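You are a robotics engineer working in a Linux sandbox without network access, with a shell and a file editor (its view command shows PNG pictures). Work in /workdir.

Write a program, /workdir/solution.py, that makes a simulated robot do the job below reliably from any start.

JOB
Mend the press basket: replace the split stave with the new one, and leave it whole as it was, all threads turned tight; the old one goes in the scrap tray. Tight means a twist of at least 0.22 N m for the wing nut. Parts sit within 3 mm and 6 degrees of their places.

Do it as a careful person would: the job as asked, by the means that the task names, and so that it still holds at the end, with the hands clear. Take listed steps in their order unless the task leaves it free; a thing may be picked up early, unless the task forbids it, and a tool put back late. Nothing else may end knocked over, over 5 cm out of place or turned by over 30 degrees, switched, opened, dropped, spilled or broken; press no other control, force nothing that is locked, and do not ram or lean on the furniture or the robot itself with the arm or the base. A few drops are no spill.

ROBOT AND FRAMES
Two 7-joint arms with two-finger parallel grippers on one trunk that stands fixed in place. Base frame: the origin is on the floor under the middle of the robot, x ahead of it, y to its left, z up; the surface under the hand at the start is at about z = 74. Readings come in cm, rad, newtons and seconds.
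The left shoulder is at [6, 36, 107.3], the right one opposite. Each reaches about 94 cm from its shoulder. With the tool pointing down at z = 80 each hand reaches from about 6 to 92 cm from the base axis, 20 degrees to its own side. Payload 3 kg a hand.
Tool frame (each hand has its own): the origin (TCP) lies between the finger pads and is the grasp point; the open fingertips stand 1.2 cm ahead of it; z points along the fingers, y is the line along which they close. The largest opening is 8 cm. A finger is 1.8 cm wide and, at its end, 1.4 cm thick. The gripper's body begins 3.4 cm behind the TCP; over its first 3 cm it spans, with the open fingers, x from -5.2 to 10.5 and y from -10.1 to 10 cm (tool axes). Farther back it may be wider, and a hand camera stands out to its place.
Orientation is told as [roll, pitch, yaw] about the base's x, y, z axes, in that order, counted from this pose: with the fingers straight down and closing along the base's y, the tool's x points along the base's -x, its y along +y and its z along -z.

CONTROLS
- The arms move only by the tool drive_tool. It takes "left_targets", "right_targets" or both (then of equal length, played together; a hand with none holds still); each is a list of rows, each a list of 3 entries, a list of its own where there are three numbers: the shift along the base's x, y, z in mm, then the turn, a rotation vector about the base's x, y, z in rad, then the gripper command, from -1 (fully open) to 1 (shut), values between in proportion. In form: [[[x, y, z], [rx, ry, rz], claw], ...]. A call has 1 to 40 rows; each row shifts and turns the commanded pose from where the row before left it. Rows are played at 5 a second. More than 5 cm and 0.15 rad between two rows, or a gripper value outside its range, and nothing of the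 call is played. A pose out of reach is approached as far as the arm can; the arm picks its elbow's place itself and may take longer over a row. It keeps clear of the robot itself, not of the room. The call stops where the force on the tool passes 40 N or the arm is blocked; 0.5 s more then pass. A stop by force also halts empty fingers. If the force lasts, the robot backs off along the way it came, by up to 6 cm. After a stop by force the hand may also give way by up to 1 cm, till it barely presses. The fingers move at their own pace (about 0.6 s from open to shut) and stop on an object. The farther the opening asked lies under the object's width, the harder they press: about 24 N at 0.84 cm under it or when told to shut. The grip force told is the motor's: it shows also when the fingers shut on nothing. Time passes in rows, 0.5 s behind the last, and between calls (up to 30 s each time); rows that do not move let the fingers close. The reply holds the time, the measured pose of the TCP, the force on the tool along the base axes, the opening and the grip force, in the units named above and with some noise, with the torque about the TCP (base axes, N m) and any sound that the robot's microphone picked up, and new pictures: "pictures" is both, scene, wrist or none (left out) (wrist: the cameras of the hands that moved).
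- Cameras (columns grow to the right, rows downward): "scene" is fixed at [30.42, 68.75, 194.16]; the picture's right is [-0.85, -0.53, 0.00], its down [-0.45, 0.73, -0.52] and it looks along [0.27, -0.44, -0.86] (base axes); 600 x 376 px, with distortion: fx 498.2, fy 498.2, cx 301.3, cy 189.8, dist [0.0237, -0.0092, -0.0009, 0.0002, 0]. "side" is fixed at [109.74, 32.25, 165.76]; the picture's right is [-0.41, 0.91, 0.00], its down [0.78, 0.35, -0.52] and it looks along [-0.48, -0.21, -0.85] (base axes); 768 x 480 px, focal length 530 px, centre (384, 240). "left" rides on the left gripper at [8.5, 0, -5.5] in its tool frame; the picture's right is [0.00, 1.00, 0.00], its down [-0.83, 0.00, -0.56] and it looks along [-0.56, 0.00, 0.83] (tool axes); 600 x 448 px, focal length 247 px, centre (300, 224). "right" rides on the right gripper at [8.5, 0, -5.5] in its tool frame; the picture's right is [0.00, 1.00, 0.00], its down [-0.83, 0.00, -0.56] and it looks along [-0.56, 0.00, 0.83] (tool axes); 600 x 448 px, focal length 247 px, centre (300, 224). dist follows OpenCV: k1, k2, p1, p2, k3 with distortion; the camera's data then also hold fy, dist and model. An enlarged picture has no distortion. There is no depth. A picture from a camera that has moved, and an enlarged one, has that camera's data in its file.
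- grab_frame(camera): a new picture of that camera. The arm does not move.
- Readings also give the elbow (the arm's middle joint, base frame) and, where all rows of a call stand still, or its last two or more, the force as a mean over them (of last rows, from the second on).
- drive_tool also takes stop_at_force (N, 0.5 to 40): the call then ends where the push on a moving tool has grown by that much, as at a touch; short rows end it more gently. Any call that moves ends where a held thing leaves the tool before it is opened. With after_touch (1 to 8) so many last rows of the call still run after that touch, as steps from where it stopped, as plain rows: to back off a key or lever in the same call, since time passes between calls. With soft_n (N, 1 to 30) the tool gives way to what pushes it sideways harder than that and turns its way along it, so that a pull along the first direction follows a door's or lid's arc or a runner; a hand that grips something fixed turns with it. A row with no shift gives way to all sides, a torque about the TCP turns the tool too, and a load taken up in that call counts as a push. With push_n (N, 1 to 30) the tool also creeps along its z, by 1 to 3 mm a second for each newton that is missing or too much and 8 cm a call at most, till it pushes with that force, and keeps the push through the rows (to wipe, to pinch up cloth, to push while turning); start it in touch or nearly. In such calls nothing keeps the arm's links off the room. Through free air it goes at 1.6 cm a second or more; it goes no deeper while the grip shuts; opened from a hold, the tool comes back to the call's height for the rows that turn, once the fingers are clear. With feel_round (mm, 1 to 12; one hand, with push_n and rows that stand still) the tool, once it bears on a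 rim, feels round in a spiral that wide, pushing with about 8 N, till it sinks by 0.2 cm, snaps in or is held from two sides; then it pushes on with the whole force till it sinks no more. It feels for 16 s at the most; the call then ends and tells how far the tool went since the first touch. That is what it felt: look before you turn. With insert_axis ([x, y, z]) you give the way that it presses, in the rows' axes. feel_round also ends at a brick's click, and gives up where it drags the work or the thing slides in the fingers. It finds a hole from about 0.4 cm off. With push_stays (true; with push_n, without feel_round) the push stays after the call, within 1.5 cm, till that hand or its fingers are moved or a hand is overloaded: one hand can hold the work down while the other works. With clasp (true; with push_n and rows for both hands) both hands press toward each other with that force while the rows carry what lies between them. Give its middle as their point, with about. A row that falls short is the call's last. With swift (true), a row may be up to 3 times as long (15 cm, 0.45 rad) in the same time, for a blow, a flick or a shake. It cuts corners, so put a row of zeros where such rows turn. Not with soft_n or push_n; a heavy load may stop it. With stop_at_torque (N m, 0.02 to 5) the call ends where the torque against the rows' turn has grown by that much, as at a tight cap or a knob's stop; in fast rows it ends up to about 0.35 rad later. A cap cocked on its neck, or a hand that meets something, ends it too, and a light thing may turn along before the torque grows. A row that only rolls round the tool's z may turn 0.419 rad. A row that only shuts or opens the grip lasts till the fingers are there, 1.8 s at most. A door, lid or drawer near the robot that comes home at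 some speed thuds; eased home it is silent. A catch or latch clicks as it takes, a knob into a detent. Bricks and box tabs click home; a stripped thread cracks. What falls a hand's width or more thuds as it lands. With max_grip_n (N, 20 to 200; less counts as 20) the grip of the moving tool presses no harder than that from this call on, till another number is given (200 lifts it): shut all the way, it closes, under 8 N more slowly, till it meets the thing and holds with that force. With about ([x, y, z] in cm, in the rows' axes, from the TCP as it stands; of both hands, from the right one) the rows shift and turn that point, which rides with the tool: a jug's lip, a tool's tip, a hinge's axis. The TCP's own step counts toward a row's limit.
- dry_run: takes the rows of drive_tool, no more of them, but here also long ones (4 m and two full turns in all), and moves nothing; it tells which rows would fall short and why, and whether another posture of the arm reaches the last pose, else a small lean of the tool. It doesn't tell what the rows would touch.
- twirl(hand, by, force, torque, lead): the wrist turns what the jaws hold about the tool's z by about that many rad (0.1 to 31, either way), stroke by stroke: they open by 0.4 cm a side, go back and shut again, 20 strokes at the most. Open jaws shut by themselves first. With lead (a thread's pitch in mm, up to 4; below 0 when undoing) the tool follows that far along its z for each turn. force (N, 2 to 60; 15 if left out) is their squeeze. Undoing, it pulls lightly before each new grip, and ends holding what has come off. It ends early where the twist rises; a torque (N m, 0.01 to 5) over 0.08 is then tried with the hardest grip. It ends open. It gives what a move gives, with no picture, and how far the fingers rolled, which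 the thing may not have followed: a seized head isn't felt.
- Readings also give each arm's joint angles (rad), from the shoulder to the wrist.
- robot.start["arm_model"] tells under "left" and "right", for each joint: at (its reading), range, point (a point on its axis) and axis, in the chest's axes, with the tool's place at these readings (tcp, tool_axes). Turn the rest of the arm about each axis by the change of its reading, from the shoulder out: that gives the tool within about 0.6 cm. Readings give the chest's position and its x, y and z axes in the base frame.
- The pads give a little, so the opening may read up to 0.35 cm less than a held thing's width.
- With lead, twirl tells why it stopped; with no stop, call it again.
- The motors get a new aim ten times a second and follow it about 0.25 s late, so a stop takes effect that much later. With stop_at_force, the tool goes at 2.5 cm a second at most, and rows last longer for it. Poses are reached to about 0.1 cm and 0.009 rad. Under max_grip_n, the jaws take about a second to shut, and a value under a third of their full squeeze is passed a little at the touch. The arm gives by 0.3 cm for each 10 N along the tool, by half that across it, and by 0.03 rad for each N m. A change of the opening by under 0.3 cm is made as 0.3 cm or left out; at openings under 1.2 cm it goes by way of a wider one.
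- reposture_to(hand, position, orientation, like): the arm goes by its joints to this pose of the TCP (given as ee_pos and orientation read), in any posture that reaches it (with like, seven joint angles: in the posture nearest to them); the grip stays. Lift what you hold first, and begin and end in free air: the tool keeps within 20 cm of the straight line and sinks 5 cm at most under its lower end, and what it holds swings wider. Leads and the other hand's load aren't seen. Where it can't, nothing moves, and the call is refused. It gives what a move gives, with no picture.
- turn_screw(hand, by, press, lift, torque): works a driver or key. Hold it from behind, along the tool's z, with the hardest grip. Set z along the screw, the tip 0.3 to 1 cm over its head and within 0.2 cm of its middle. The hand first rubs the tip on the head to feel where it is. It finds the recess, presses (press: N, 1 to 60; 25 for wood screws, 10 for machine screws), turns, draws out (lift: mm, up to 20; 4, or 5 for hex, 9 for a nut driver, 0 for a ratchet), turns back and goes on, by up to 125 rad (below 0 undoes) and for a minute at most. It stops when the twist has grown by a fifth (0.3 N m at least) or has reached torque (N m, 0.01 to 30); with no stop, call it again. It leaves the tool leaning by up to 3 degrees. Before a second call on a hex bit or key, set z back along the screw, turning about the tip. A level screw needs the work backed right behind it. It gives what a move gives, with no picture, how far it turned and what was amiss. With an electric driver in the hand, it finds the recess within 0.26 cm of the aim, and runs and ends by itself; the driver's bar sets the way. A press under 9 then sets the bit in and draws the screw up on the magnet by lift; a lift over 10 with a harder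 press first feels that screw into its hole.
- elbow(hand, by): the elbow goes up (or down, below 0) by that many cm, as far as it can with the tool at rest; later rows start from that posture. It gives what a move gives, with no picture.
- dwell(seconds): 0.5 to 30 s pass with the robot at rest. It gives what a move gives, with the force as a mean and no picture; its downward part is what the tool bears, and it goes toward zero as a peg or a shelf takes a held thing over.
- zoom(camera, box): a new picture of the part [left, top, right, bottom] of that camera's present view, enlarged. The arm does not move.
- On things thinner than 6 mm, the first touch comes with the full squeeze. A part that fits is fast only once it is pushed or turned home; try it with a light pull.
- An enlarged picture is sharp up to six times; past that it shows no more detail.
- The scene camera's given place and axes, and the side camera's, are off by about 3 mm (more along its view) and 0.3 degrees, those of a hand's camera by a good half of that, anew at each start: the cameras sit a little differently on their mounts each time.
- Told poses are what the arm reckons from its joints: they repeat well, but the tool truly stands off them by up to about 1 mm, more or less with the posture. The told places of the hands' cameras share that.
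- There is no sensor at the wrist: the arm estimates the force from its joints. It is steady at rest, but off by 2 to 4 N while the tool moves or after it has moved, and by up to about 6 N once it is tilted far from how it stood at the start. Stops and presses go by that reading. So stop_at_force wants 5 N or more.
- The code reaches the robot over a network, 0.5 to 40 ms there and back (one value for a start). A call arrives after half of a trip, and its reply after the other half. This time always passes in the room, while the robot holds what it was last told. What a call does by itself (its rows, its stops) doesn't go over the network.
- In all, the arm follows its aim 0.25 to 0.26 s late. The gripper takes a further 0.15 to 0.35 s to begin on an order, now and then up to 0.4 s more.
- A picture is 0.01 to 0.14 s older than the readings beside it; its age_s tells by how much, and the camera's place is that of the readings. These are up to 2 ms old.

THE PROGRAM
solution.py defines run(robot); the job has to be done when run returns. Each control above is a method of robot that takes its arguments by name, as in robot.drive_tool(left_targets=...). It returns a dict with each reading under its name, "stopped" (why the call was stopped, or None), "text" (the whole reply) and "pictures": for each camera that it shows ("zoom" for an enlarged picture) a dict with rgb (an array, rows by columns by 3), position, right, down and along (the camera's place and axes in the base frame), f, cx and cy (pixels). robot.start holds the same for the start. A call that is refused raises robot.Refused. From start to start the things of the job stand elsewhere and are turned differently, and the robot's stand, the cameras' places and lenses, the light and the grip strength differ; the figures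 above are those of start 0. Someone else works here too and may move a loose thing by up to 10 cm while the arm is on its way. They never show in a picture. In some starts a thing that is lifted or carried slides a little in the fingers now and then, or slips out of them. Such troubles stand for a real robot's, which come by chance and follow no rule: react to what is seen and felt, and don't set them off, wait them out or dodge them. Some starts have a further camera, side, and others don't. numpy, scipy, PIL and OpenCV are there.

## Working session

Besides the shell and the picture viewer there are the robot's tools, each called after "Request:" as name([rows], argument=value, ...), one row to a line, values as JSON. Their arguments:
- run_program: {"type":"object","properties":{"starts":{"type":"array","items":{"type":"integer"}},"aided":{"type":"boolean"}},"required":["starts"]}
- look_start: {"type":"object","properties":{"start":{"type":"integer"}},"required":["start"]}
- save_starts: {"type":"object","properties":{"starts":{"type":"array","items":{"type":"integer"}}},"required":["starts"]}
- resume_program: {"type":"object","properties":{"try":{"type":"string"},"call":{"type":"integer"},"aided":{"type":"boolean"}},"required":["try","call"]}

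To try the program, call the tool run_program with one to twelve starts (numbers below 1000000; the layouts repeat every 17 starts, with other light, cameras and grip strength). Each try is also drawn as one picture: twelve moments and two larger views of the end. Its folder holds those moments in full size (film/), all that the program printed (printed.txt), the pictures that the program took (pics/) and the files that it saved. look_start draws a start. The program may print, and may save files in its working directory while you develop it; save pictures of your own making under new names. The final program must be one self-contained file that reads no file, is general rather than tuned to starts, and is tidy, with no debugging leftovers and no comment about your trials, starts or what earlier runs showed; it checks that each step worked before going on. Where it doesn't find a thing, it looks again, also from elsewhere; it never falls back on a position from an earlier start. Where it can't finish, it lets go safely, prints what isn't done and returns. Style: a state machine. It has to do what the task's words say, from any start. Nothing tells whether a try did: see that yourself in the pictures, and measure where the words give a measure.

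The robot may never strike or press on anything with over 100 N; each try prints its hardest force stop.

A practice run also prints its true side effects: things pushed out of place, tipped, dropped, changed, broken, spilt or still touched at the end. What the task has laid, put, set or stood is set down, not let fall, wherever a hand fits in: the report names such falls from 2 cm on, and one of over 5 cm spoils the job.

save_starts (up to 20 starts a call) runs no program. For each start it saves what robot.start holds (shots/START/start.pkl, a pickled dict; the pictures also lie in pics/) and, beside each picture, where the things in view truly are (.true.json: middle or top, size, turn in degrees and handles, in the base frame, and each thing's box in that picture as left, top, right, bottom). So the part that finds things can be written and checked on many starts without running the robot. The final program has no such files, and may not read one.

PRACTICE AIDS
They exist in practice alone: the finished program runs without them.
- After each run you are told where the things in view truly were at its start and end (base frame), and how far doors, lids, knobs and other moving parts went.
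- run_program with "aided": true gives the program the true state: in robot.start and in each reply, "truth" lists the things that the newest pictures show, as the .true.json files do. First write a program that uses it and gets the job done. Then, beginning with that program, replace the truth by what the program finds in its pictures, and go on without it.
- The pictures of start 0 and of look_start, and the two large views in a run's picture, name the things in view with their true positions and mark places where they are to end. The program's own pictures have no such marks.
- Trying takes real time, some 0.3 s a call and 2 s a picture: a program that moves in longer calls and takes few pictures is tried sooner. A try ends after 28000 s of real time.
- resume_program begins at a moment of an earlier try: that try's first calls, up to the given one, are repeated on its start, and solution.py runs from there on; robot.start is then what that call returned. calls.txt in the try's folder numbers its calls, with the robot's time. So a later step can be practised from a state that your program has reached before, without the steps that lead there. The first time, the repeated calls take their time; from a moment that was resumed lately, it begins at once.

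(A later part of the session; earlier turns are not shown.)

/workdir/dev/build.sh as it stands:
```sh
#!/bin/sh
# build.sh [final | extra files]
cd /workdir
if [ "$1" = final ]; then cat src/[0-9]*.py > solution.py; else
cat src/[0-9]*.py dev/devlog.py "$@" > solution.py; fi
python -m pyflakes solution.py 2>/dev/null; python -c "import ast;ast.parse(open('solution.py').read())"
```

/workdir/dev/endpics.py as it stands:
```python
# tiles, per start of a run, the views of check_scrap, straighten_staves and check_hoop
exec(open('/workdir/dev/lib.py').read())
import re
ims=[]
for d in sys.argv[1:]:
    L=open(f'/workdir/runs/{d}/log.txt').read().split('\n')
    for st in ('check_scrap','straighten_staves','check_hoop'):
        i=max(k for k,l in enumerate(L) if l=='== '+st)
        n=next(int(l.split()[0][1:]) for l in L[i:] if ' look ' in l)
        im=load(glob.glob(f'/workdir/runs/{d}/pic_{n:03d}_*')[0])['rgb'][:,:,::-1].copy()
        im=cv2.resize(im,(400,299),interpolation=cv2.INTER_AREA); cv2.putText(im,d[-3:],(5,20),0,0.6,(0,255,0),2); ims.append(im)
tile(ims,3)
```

```bash
cd /workdir && cat src/20_shapes.py src/35_view.py src/40_fit.py
```

```text
# --------------------------------------------------------------------------------------
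# Shapes: unions of convex solids, with points sampled along their edges and inside them
# --------------------------------------------------------------------------------------
Edges = namedtuple("Edges", "point along face_a face_b sharp colour")
Filling = namedtuple("Filling", "point colour")


class Shape:
    def __init__(self, planes, edges=None, filling=None):
        self.planes, self.edges, self.filling = planes, edges, filling

    def __add__(self, other):
        return Shape(self.planes + other.planes,
                     Edges(*map(np.concatenate, zip(self.edges, other.edges))),
                     Filling(*map(np.concatenate, zip(self.filling, other.filling))))

    def placed(self, pose):
        planes = []
        for plane in self.planes:
            normal = plane[:, :3] @ pose.R.T
            planes.append(np.column_stack([normal, plane[:, 3] - normal @ pose.p]))
        point, along, face_a, face_b, sharp, colour = self.edges
        edges = Edges(pose(point), along @ pose.R.T, face_a @ pose.R.T, face_b @ pose.R.T, sharp, colour)
        return Shape(planes, edges, Filling(pose(self.filling.point), self.filling.colour))

    def distance(self, points):
        """How far the points are outside the shape at the least; below zero inside it."""
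        return np.min([(points @ p[:, :3].T + p[:, 3]).max(-1) for p in self.planes], 0)

    def contains(self, points, margin=1e-4):
        return self.distance(points) < margin

    def resting(self, rotation):
        """The pose, turned like this, in which the shape touches z = 0 with its middle over the origin."""
        points = self.edges.point @ turn(rotation).T
        return Pose(-at_height((points.min(0) + points.max(0)) / 2, points[:, 2].min()), turn(rotation))

    def hides(self, points, eye):
        """Which points lie behind a solid, seen from the eye."""
        rays = eye - points
        reach = np.linalg.norm(rays, axis=1)
        rays = rays / reach[:, None]
        hidden = np.zeros(len(points), bool)
        for planes in self.planes:
            depth = planes[:, :3] @ points.T + planes[:, 3:] + 0.004
            rate = planes[:, :3] @ rays.T
            at = -depth / np.where(abs(rate) < 1e-9, 1e-9, rate)
            enter = np.where(rate < -1e-9, at, 0).max(0)
            leave = np.where(rate >= -1e-9, at, np.inf).min(0)
            hidden |= np.minimum(leave, reach) > np.maximum(enter, 0.02)
        return hidden


def along_edge(start, end, face_a, face_b, sharp, colour, spacing):
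    span = end - start
    count = max(1, round(length(span) / spacing))
    return [(start + span * (i + 0.5) / count, span / length(span), face_a, face_b, sharp, colour)
            for i in range(count)]


def solid_shape(solids, spacing, colour="", marks=()):
    """solids: the corners of each convex solid; marks: closed outlines that lie on a top face."""
    hulls = [ConvexHull(solid) for solid in solids]
    shape = Shape([np.unique(hull.equations.round(6), axis=0) for hull in hulls])
    rows = []
    for hull in hulls:
        for i, (corners, others) in enumerate(zip(hull.simplices, hull.neighbors)):
            for k, j in enumerate(others):
                a, b = hull.equations[i, :3], hull.equations[j, :3]
                if j > i and a @ b < 0.9999:
                    rows += along_edge(*hull.points[np.delete(corners, k)], a, b, a @ b < 0.9, colour, spacing)
    edges = Edges(*map(np.array, zip(*rows)))

    # Edges that are buried, or are nearly flat seams between two solids, do not show.
    angles = (np.arange(48) + 0.37)[:, None, None] * PI / 24
    around = np.cos(angles) * edges.face_a + np.sin(angles) * np.cross(edges.along, edges.face_a)
    filled = shape.contains(edges.point + 0.01 * around).sum(0)
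    exposed = np.where(edges.sharp, (filled < 46) & (abs(filled - 24) > 2), filled <= 24)
    rows = [row for row, shown in zip(rows, exposed) if shown]
    for outline in marks:
        for start, end in zip(outline, np.roll(outline, -1, 0)):
            rows += along_edge(start, end, Z, Z, True, colour, spacing)
    shape.edges = Edges(*map(np.array, zip(*rows)))

    # The filling lies under the edges, as deep as the part's thickness allows.
    point, inward = edges.point[exposed], -(edges.face_a + edges.face_b)[exposed]
    inward /= np.linalg.norm(inward, axis=1)[:, None]
    inside = point + inward * np.where(shape.contains(point + 0.8 * inward, -0.3), 0.8, 0.25)[:, None]
    inside = inside[shape.contains(inside)]
    shape.filling = Filling(inside, np.full(len(inside), colour))
    return shape


def circle(radius, z, sides=32, centre=(0, 0)):
    angles = np.arange(sides) * 2 * PI / sides
    return np.stack([centre[0] + radius * np.cos(angles), centre[1] + radius * np.sin(angles),
                     np.full(sides, float(z))], 1)


def decagon(apothem, z):
    return circle(apothem / math.cos(PI / 10), z, 10)


def rectangle(half_x, half_y, z, centre=(0, 0)):
    return np.array([[centre[0] + a * half_x, centre[1] + b * half_y, z]
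                     for a, b in ((-1, -1), (1, -1), (1, 1), (-1, 1))], float)


def block(half_x, half_y, low, high, centre=(0, 0)):
    return np.vstack([rectangle(half_x, half_y, z, centre) for z in (low, high)])


def cylinder(radius, low, high, sides=32, centre=(0, 0)):
    return np.vstack([circle(radius, z, sides, centre) for z in (low, high)])


def ring(outlines):
    """The convex segments of a ring, from the outlines through its section's corners."""
    stack = np.array(outlines)
    return [np.vstack([stack[:, i - 1], stack[:, i]]) for i in range(stack.shape[1])]


# --------------------------------------------------------------------------------------
# Pictures. Colours are told by log(r/g), log(g/b) and log(g), each against the table's.
# --------------------------------------------------------------------------------------
def sample(image, pixels):
    grid = np.asarray(pixels - 0.5, np.float32)
    return cv2.remap(image, grid[..., 0], grid[..., 1], cv2.INTER_LINEAR, borderMode=cv2.BORDER_REPLICATE)


def ramp(value, zero, one):
    return np.clip((value - zero) / (one - zero), 0, 1).astype(np.float32)


def edge_strength(slope):
    return slope ** 2 / (slope ** 2 + 0.08 ** 2)


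def tone_of(image):
    r, g, b = cv2.split(np.log(image + 4))
    return cv2.merge([r - g, g - b, g])


DIRECTIONS = 8
COLOURS = {
    "": lambda rg, gb, light: np.ones_like(light),
    "red": lambda rg, gb, light: ramp(rg - gb, 0.25, 0.5),
    "brass": lambda rg, gb, light: np.maximum(ramp(gb, 0.4, 0.65),
                                              ramp(light, 0.6, 0.9) * ramp(gb, -0.25, -0.1)),  # yellow, or glaring
    "wood": lambda rg, gb, light: ramp(gb - 0.5 * rg, 0.07, 0.15) * ramp(gb, 0.75, 0.5),
    "weathered": lambda rg, gb, light: ramp(abs(rg + gb + 0.05), 0.2, 0.13) * ramp(abs(rg - gb), 0.2, 0.12),
    "grey": lambda rg, gb, light: ramp(rg + gb, -0.18, -0.3),
    "white": lambda rg, gb, light: ramp(rg + gb, -0.15, -0.28) * ramp(light, 0.45, 0.8),
    "table": lambda rg, gb, light: ramp(abs(rg - gb), 0.11, 0.07) * ramp(abs(rg + gb), 0.25, 0.15),
}


class View:
    def __init__(self, picture, mount=np.zeros(6), table_tone=np.zeros(3), blockers=()):
        axes = np.stack([picture["right"], picture["down"], picture["along"]], 1)
        self.told_eye = Pose(picture["position"], Rotation.from_matrix(axes).as_matrix())
        self.eye = self.told_eye.nudged(mount)
        self.focal = float(picture["f"])
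        self.centre = np.array([picture["cx"], picture["cy"]], float)
        self.image = cv2.GaussianBlur(picture["rgb"].astype(np.float32), (0, 0), 0.7)
        self.size = np.array(self.image.shape[1::-1])
        self.table_tone = table_tone
        self.blockers = list(blockers)
        self.maps = {}
        self.changed = np.float32(1)

    def project(self, points, eye=None):
        seen = (eye or self.eye).inverse()(points)
        return self.centre + self.focal * seen[..., :2] / np.maximum(seen[..., 2:], 0.5)

    def shows(self, points, eye=None, margin=0):
        pixel = self.project(points, eye)
        ahead = (eye or self.eye).inverse()(points)[..., 2] > 1
        return ahead & np.all((pixel > margin) & (pixel < self.size - margin), -1)

    def colour(self, name):
        """How well each pixel fits the named colour, from 0 to 1."""
        if name not in self.maps:
            self.maps[name] = COLOURS[name](*cv2.split(tone_of(self.image) - np.float32(self.table_tone)))
        return self.maps[name] if name == "table" else self.maps[name] * self.changed

    @cached_property
    def edges(self):
        """How strong an edge each pixel lies on, for each direction across it."""
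        dx, dy = (cv2.Sobel(self.image, -1, *order, scale=0.25) for order in ((1, 0), (0, 1)))
        angles = np.arange(DIRECTIONS) * PI / DIRECTIONS
        slopes = np.array([np.linalg.norm(math.cos(a) * dx + math.sin(a) * dy, axis=2) for a in angles])
        slopes /= self.image.mean(2) + 40
        return np.float32(edge_strength(slopes) * ramp(slopes / (slopes.max(0) + 1e-9), 0.8, 0.95))

    def rays(self, step):
        """Directions through a grid of pixels, in the camera's frame."""
        pixels = np.stack(np.meshgrid(*(np.arange(step / 2, size, step) for size in self.size)), -1)
        return np.dstack([(pixels - self.centre) / self.focal, np.ones(pixels.shape[:2])])

    def compare_with(self, earlier):
        """From now on only what differs from an earlier view from the same place has a colour."""
        pixels = earlier.project(self.told_eye(50 * self.rays(1)), earlier.told_eye)
        change = cv2.GaussianBlur(tone_of(self.image) - sample(tone_of(earlier.image), pixels), (0, 0), 1.2)
        rg, gb, light = cv2.split(change - np.median(change, (0, 1)))
        self.changed = ramp(np.hypot((rg + gb) / 0.08, light / 0.14), 0.5, 1.0)

    def block(self, shapes):
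        self.blockers += shapes
        self.__dict__.pop("unblocked", None)

    @cached_property
    def unblocked(self):
        """A coarse mask of the pixels that the blockers leave free."""
        far = self.eye(100 * self.rays(4))
        hidden = np.zeros(far.shape[:2], bool)
        for blocker in self.blockers:
            hidden |= blocker.hides(far.reshape(-1, 3), self.eye.p).reshape(hidden.shape)
        return cv2.erode(np.float32(~hidden), np.ones((3, 3)))

    def spread(self, image, grid):
        """The image's values at a grid of points, and which of these points the view shows."""
        pixels = self.project(grid)
        return sample(image, pixels), self.shows(grid) & (sample(self.unblocked, pixels / 4) > 0.9)


def level_grid(centre, half, cell, z):
    steps = np.arange(-half, half + 1) * cell
    x, y = np.meshgrid(centre[0] + steps, centre[1] + steps, indexing="ij")
    return np.stack([x, y, np.full_like(x, z)], -1)


def colour_from_above(views, grid, colour, combine):
    """The fit to a colour at each point of the grid, combined over the views that show it."""
    values, shown = map(np.array, zip(*(view.spread(view.colour(colour), grid) for view in views)))
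    return combine(np.ma.masked_array(values, ~shown), 0).filled(0).astype(np.float32)


def surround_of(points, gap, count=36):
    """Evenly spread points at this gap outside the footprint of the points."""
    corners = points[ConvexHull(points[:, :2]).vertices, :2]
    grown = (corners[:, None] + circle(gap, 0, 12)[:, :2]).reshape(-1, 2)
    path = grown[ConvexHull(grown).vertices]
    path = np.vstack([path, path[:1]])
    run = np.concatenate([[0], np.cumsum(np.linalg.norm(np.diff(path, axis=0), axis=1))])
    at = np.linspace(0, run[-1], count, endpoint=False)
    return np.column_stack([np.interp(at, run, path[:, 0]), np.interp(at, run, path[:, 1]),
                            np.full(count, points[:, 2].min())])


def sweep(shape, centre, radius, layer, rate, count):
    """Slides and turns the shape over the level round centre; gives the best (score, pose) pairs.

    layer(grid, kind) tells what the pictures show of one kind at a grid of points. rate(pose, mean_under)
    scores all shifts of a pose at once, from the means of such layers under sets of points.
    """
    extent = np.linalg.norm(shape.edges.point[:, :2], axis=1).max() + 1
    cell = min(0.6, extent / 10)
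    half, pad = math.ceil(radius / cell), math.ceil(extent / cell) + 1
    size = 2 * half + 1

    @lru_cache(None)
    def level(k, kind):
        return layer(level_grid(centre, half + pad, cell, centre[2] + k * cell), kind)

    def mean_under(points, kinds):
        total = np.zeros((size, size), np.float32)
        for (i, j, k), kind in zip(np.rint((points - centre) / cell).astype(int).tolist(), kinds):
            total += level(k, kind)[pad + i:pad + i + size, pad + j:pad + j + size]
        return total / max(len(points), 1)

    two_fold = shape.contains(shape.filling.point * [-1, -1, 1]).all()
    yaws = np.arange(0, PI if two_fold else 2 * PI, 1.6 * cell / extent)
    best, best_yaw = np.full((size, size), -1, np.float32), np.zeros((size, size))
    for yaw in yaws:
        score = rate(upright(centre, yaw), mean_under)
        best_yaw[score > best] = yaw
        best = np.maximum(best, score)
    grid, found = level_grid(centre, half, cell, centre[2]), []
    for _ in range(count):
        peak = np.unravel_index(best.argmax(), best.shape)
        found.append((float(best[peak]), upright(grid[peak], best_yaw[peak])))
        best[np.linalg.norm(grid - grid[peak], axis=2) < 0.6 * extent] = -1
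    return found


def scan_colours(views, shape, centre, radius, count):
    """The places where the shape's colours fit best, with bare table round it."""
    surround = surround_of(shape.edges.point, 1.0)
    groups = {colour: np.random.default_rng(0).permutation(shape.filling.point[shape.filling.colour == colour])[:80]
              for colour in np.unique(shape.filling.colour) if colour}
    lowest = min(groups, key=lambda colour: groups[colour][:, 2].min())

    def rate(pose, mean_under):
        fits = {colour: mean_under(pose(points), repeat((colour, np.mean))) for colour, points in groups.items()}
        alike, bare = (mean_under(pose(surround), repeat(kind)) for kind in ((lowest, np.min), ("table", np.max)))
        overall = np.mean(list(fits.values()), 0)
        return np.maximum(fits[lowest] - alike, 0) * (0.5 + 0.5 * overall) * (0.25 + 0.75 * bare)

    return sweep(shape, centre, radius, lambda grid, kind: colour_from_above(views, grid, *kind), rate, count)


# --------------------------------------------------------------------------------------
# Fitting a shape's edges to pictures
# --------------------------------------------------------------------------------------
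Fit = namedtuple("Fit", "pose support count mount")
Trace = namedtuple("Trace", "point normal target strength")
UPRIGHT = (1.0, 1.0, 0.0, 0.0, 0.0, 0.3)
FREE = (1.0, 1.0, 1.0, 0.3, 0.3, 0.3)


def visible_edges(view, eye, shape, pose, blockers):
    """Edge points of the shape that the view shows, with their normals in the picture."""
    edges = shape.edges
    local_eye = pose.inverse()(eye.p)
    sight = local_eye - edges.point
    sight /= np.linalg.norm(sight, axis=1)[:, None]
    a, b = (sight * edges.face_a).sum(1), (sight * edges.face_b).sum(1)
    outline = a * b < 0
    index = np.flatnonzero(outline | (edges.sharp & (np.minimum(a, b) > 0.12)))
    world = pose(edges.point[index])
    index = index[view.shows(world, eye, margin=3)]
    index = index[~shape.hides(edges.point[index], local_eye)]
    for blocker in blockers:
        index = index[~blocker.hides(pose(edges.point[index]), eye.p)]
    point = edges.point[index]
    pixel = view.project(pose(point), eye)
    tangent = view.project(pose(point + 0.05 * edges.along[index]), eye) - pixel
    tangent /= np.linalg.norm(tangent, axis=1)[:, None] + 1e-9
    normal = tangent[:, ::-1] * [1, -1]
    outward = view.project(pose(point + 0.05 * (edges.face_a + edges.face_b)[index]), eye) - pixel
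    normal *= np.where((normal * outward).sum(1) < 0, -1, 1)[:, None]
    return point, pixel, normal, outline[index], edges.colour[index]


def trace_edges(view, eye, shape, pose, blockers, reach):
    """For each visible edge point, the picture's best few edges within reach (px) across it."""
    point, pixel, normal, outline, colours = visible_edges(view, eye, shape, pose, blockers)
    if len(point) < 3:
        return None
    steps = np.arange(-reach - 4, reach + 5)
    line = pixel[:, None] + steps[None, :, None] * normal[:, None]
    tangent = normal[:, None, ::-1] * [1, -1]
    profile = np.mean([sample(view.image, line + s * tangent) for s in (-2, 0, 2)], 0)
    slope = np.linalg.norm(profile[:, 2:] - profile[:, :-2], axis=2) / (profile[:, 1:-1].mean(2) + 40)
    before, here, after = slope[:, 2:-4], slope[:, 3:-3], slope[:, 4:-2]
    strength = np.where((here >= before) & (here > after), edge_strength(here), 0)
    member = np.zeros(line.shape[:2])
    for colour in np.unique(colours):
        member[colours == colour] = sample(view.colour(colour), line[colours == colour])
    inner, outer = member[:, 1:-7], member[:, 7:-1]
    strength *= 0.1 + 0.9 * np.where(outline[:, None], inner, np.maximum(inner, outer))
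    offset = steps[4:-4] + np.clip(0.5 * (before - after) / np.minimum(before - 2 * here + after, -1e-6), -0.5, 0.5)
    best = np.argsort(-strength, axis=1)[:, :4]
    target = (pixel * normal).sum(1)[:, None] + np.take_along_axis(offset, best, 1)
    return Trace(point, normal, target, np.take_along_axis(strength, best, 1))


def linearise(view, eye, pose, trace, width):
    """Misses (px), their weights, and how they change with the pose and the camera's mount."""
    seen = eye.inverse()(pose(trace.point))
    miss = trace.target - (view.project(pose(trace.point), eye) * trace.normal).sum(1)[:, None]
    weight = trace.strength * np.exp(-0.5 * (miss / width) ** 2)
    total = weight.sum(1)
    gradient = np.column_stack([trace.normal, -(trace.normal * seen[:, :2]).sum(1) / seen[:, 2]])
    gradient *= view.focal / seen[:, 2:]
    local = gradient @ eye.R.T @ pose.R
    jacobian = np.hstack([local, np.cross(trace.point, local), -gradient, -np.cross(seen, gradient)])
    return (weight * miss).sum(1) / (total + 1e-9), total / (total + 0.15), jacobian, weight.max(1)


def fit_shape(views, shape, pose, slack=UPRIGHT, reach=0.5, blockers=(), mount_slack=(0,) * 6):
    """Moves the pose until the shape's edges lie on the pictures' edges.

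    slack tells how far (cm, rad) the pose may move along and about its own axes, mount_slack the
    same for the camera on the hand; reach (cm) is how far off the edges may be at first.
    """
    slack = np.array(list(slack) + list(mount_slack), float)
    moved = np.zeros(12)
    matches = np.zeros(0)
    for share in (1.0, 0.4, 0.15):
        traces = []
        for view in views:
            eye = view.eye.nudged(moved[6:])
            pixels = int(np.clip(share * reach * view.focal / length(pose.p - eye.p), 3, 60))
            trace = trace_edges(view, eye, shape, pose, list(blockers) + view.blockers, pixels)
            if trace:
                traces.append((view, trace, pixels))
        if not traces:
            return Fit(pose, 0.0, 0, np.zeros(6))
        for narrowing in (0.6, 0.6, 0.45, 0.33, 0.25, 0.2):
            matrix, vector = np.eye(12), -moved / np.where(slack > 0, slack, 1)
            matches = []
            for view, trace, pixels in traces:
                width = max(0.9, narrowing * pixels)
                miss, weight, jacobian, match = linearise(view, view.eye.nudged(moved[6:]), pose, trace, width)
                jacobian = jacobian * slack
                weight = weight * 0.3 / width ** 2
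                matrix += jacobian.T @ (jacobian * weight[:, None])
                vector += jacobian.T @ (weight * miss)
                matches.append(match)
            step = np.linalg.solve(matrix, vector) * slack
            pose = pose.nudged(step[:6])
            moved += step
    matches = np.concatenate(matches)
    return Fit(pose, float(np.minimum(matches / 0.5, 1).mean()), len(matches), moved[6:])


def fit_about(frame, views, shape, pose, slack, reach, blockers=()):
    """Like fit_shape, with the slack along and about the axes of another frame."""
    offset = frame.inverse() * pose
    fit = fit_shape(views, shape.placed(offset), frame, slack, reach, blockers)
    return fit._replace(pose=fit.pose * offset)


def merit(fit):
    return fit.support * min(1, fit.count / 20)


def best_fit(views, shape, poses, slack=UPRIGHT, reach=0.5, blockers=()):
    """Fits from each of the poses, and refines the one that the pictures bear out best."""
    best = max((fit_shape(views, shape, pose, slack, reach, blockers) for pose in poses), key=merit)
    return fit_shape(views, shape, best.pose, slack, reach / 2, blockers)


def improved(fit, views, shape, slack, reach):
    """Tries the poses round a middling fit, which may have caught on the wrong edges."""
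    nudges = [share * step for step in np.diag(slack) if step.max() > 0.1 for share in (-1, -0.5, 0.5, 1)]
    while 0.2 < merit(fit) < 0.65:
        other = best_fit(views, shape, [fit.pose.nudged(nudge) for nudge in nudges], slack, reach)
        if merit(other) < merit(fit) + 0.02:
            break
        fit = other
    return fit


def turned_copies(pose, count=5):
    return [pose * upright((0, 0, 0), k * PI / count) for k in range(count)]


def fit_standing(views, shape, centre, radius, slack):
    """The best fit of an upright shape anywhere round centre."""
    fits = [Fit(Pose(), 0.0, 0, None)]
    for score, place in scan_colours(views, shape, centre, radius, 3):
        if score > 0.08:
            fit = fit_shape(views, shape, place, slack, 1.0)
            for _ in range(2):
                fit = best_fit(views, shape, turned_copies(improved(fit, views, shape, slack, 1.0).pose), slack, 1.0)
            fits.append(fit)
    return max(fits, key=merit)


def scan_edges(views, shape, centre, radius, count):
    """The places where the pictures have most edges along the shape's."""
    def layer(grid, kind):
        view, direction = kind
        size = 1 + round(length(grid[1, 0] - grid[0, 0]) * view.focal / length(centre - view.eye.p))
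        values, shown = view.spread(cv2.dilate(view.edges[direction] * view.changed, np.ones((size, size))), grid)
        return values * shown

    def rate(pose, mean_under):
        points, kinds = [], []
        for view in views:
            point, _, normal, _, _ = visible_edges(view, view.eye, shape, pose, ())
            directions = np.rint(np.arctan2(normal[:, 1], normal[:, 0]) * DIRECTIONS / PI).astype(int) % DIRECTIONS
            points += list(point)
            kinds += zip(repeat(view), directions.tolist())
        every = 1 + len(points) // 200
        return mean_under(pose(np.reshape(points, (-1, 3)))[::every], kinds[::every])

    return sweep(shape, centre, radius, layer, rate, count)


def likely_poses(scan, views, shape, rotations, centre, radius):
    """The scan's best (score, pose) pairs for the shape, as it rests on centre's level in these ways."""
    rests = [shape.resting(rotation) for rotation in rotations]
    return [(score, place * rest) for rest in rests
            for score, place in scan(views, shape.placed(rest), centre, radius, 2) if score > 0.06]


def fit_any_way(views, shape, poses, blockers):
    """The best fit of a shape that may lie in any way, starting from these poses."""
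    middle = shape.edges.point.mean(0)

    def refit(pose, reach):
        return fit_about(Pose(pose(middle)), views, shape, pose, FREE, reach, blockers)

    best = max((refit(pose, 1.0) for pose in poses), key=merit)
    best = max((refit(pose, 0.8) for pose in turned_copies(best.pose, 10)), key=merit)
    return refit(best.pose, 0.4)
```

```bash
cd /workdir && python dev/endpics.py 020_start146 020_start147 && dev/build.sh final && wc -l solution.py && grep -n "open(\|pickle\|truth\|devlog\|import os\|TODO\|print(" solution.py; awk 'length>120' solution.py | wc -l; md5sum solution.py; cp solution.py old/final_v9.py
```

```text
2055 solution.py
2019:        print("Not done: " + ("; ".join(text for done, text in checks if not done) or "the last check"))
2034:            print(f"{step.__name__}: {trouble}")
0
cf346e8b45b9ca2793aadb81f91b9295  solution.py
```

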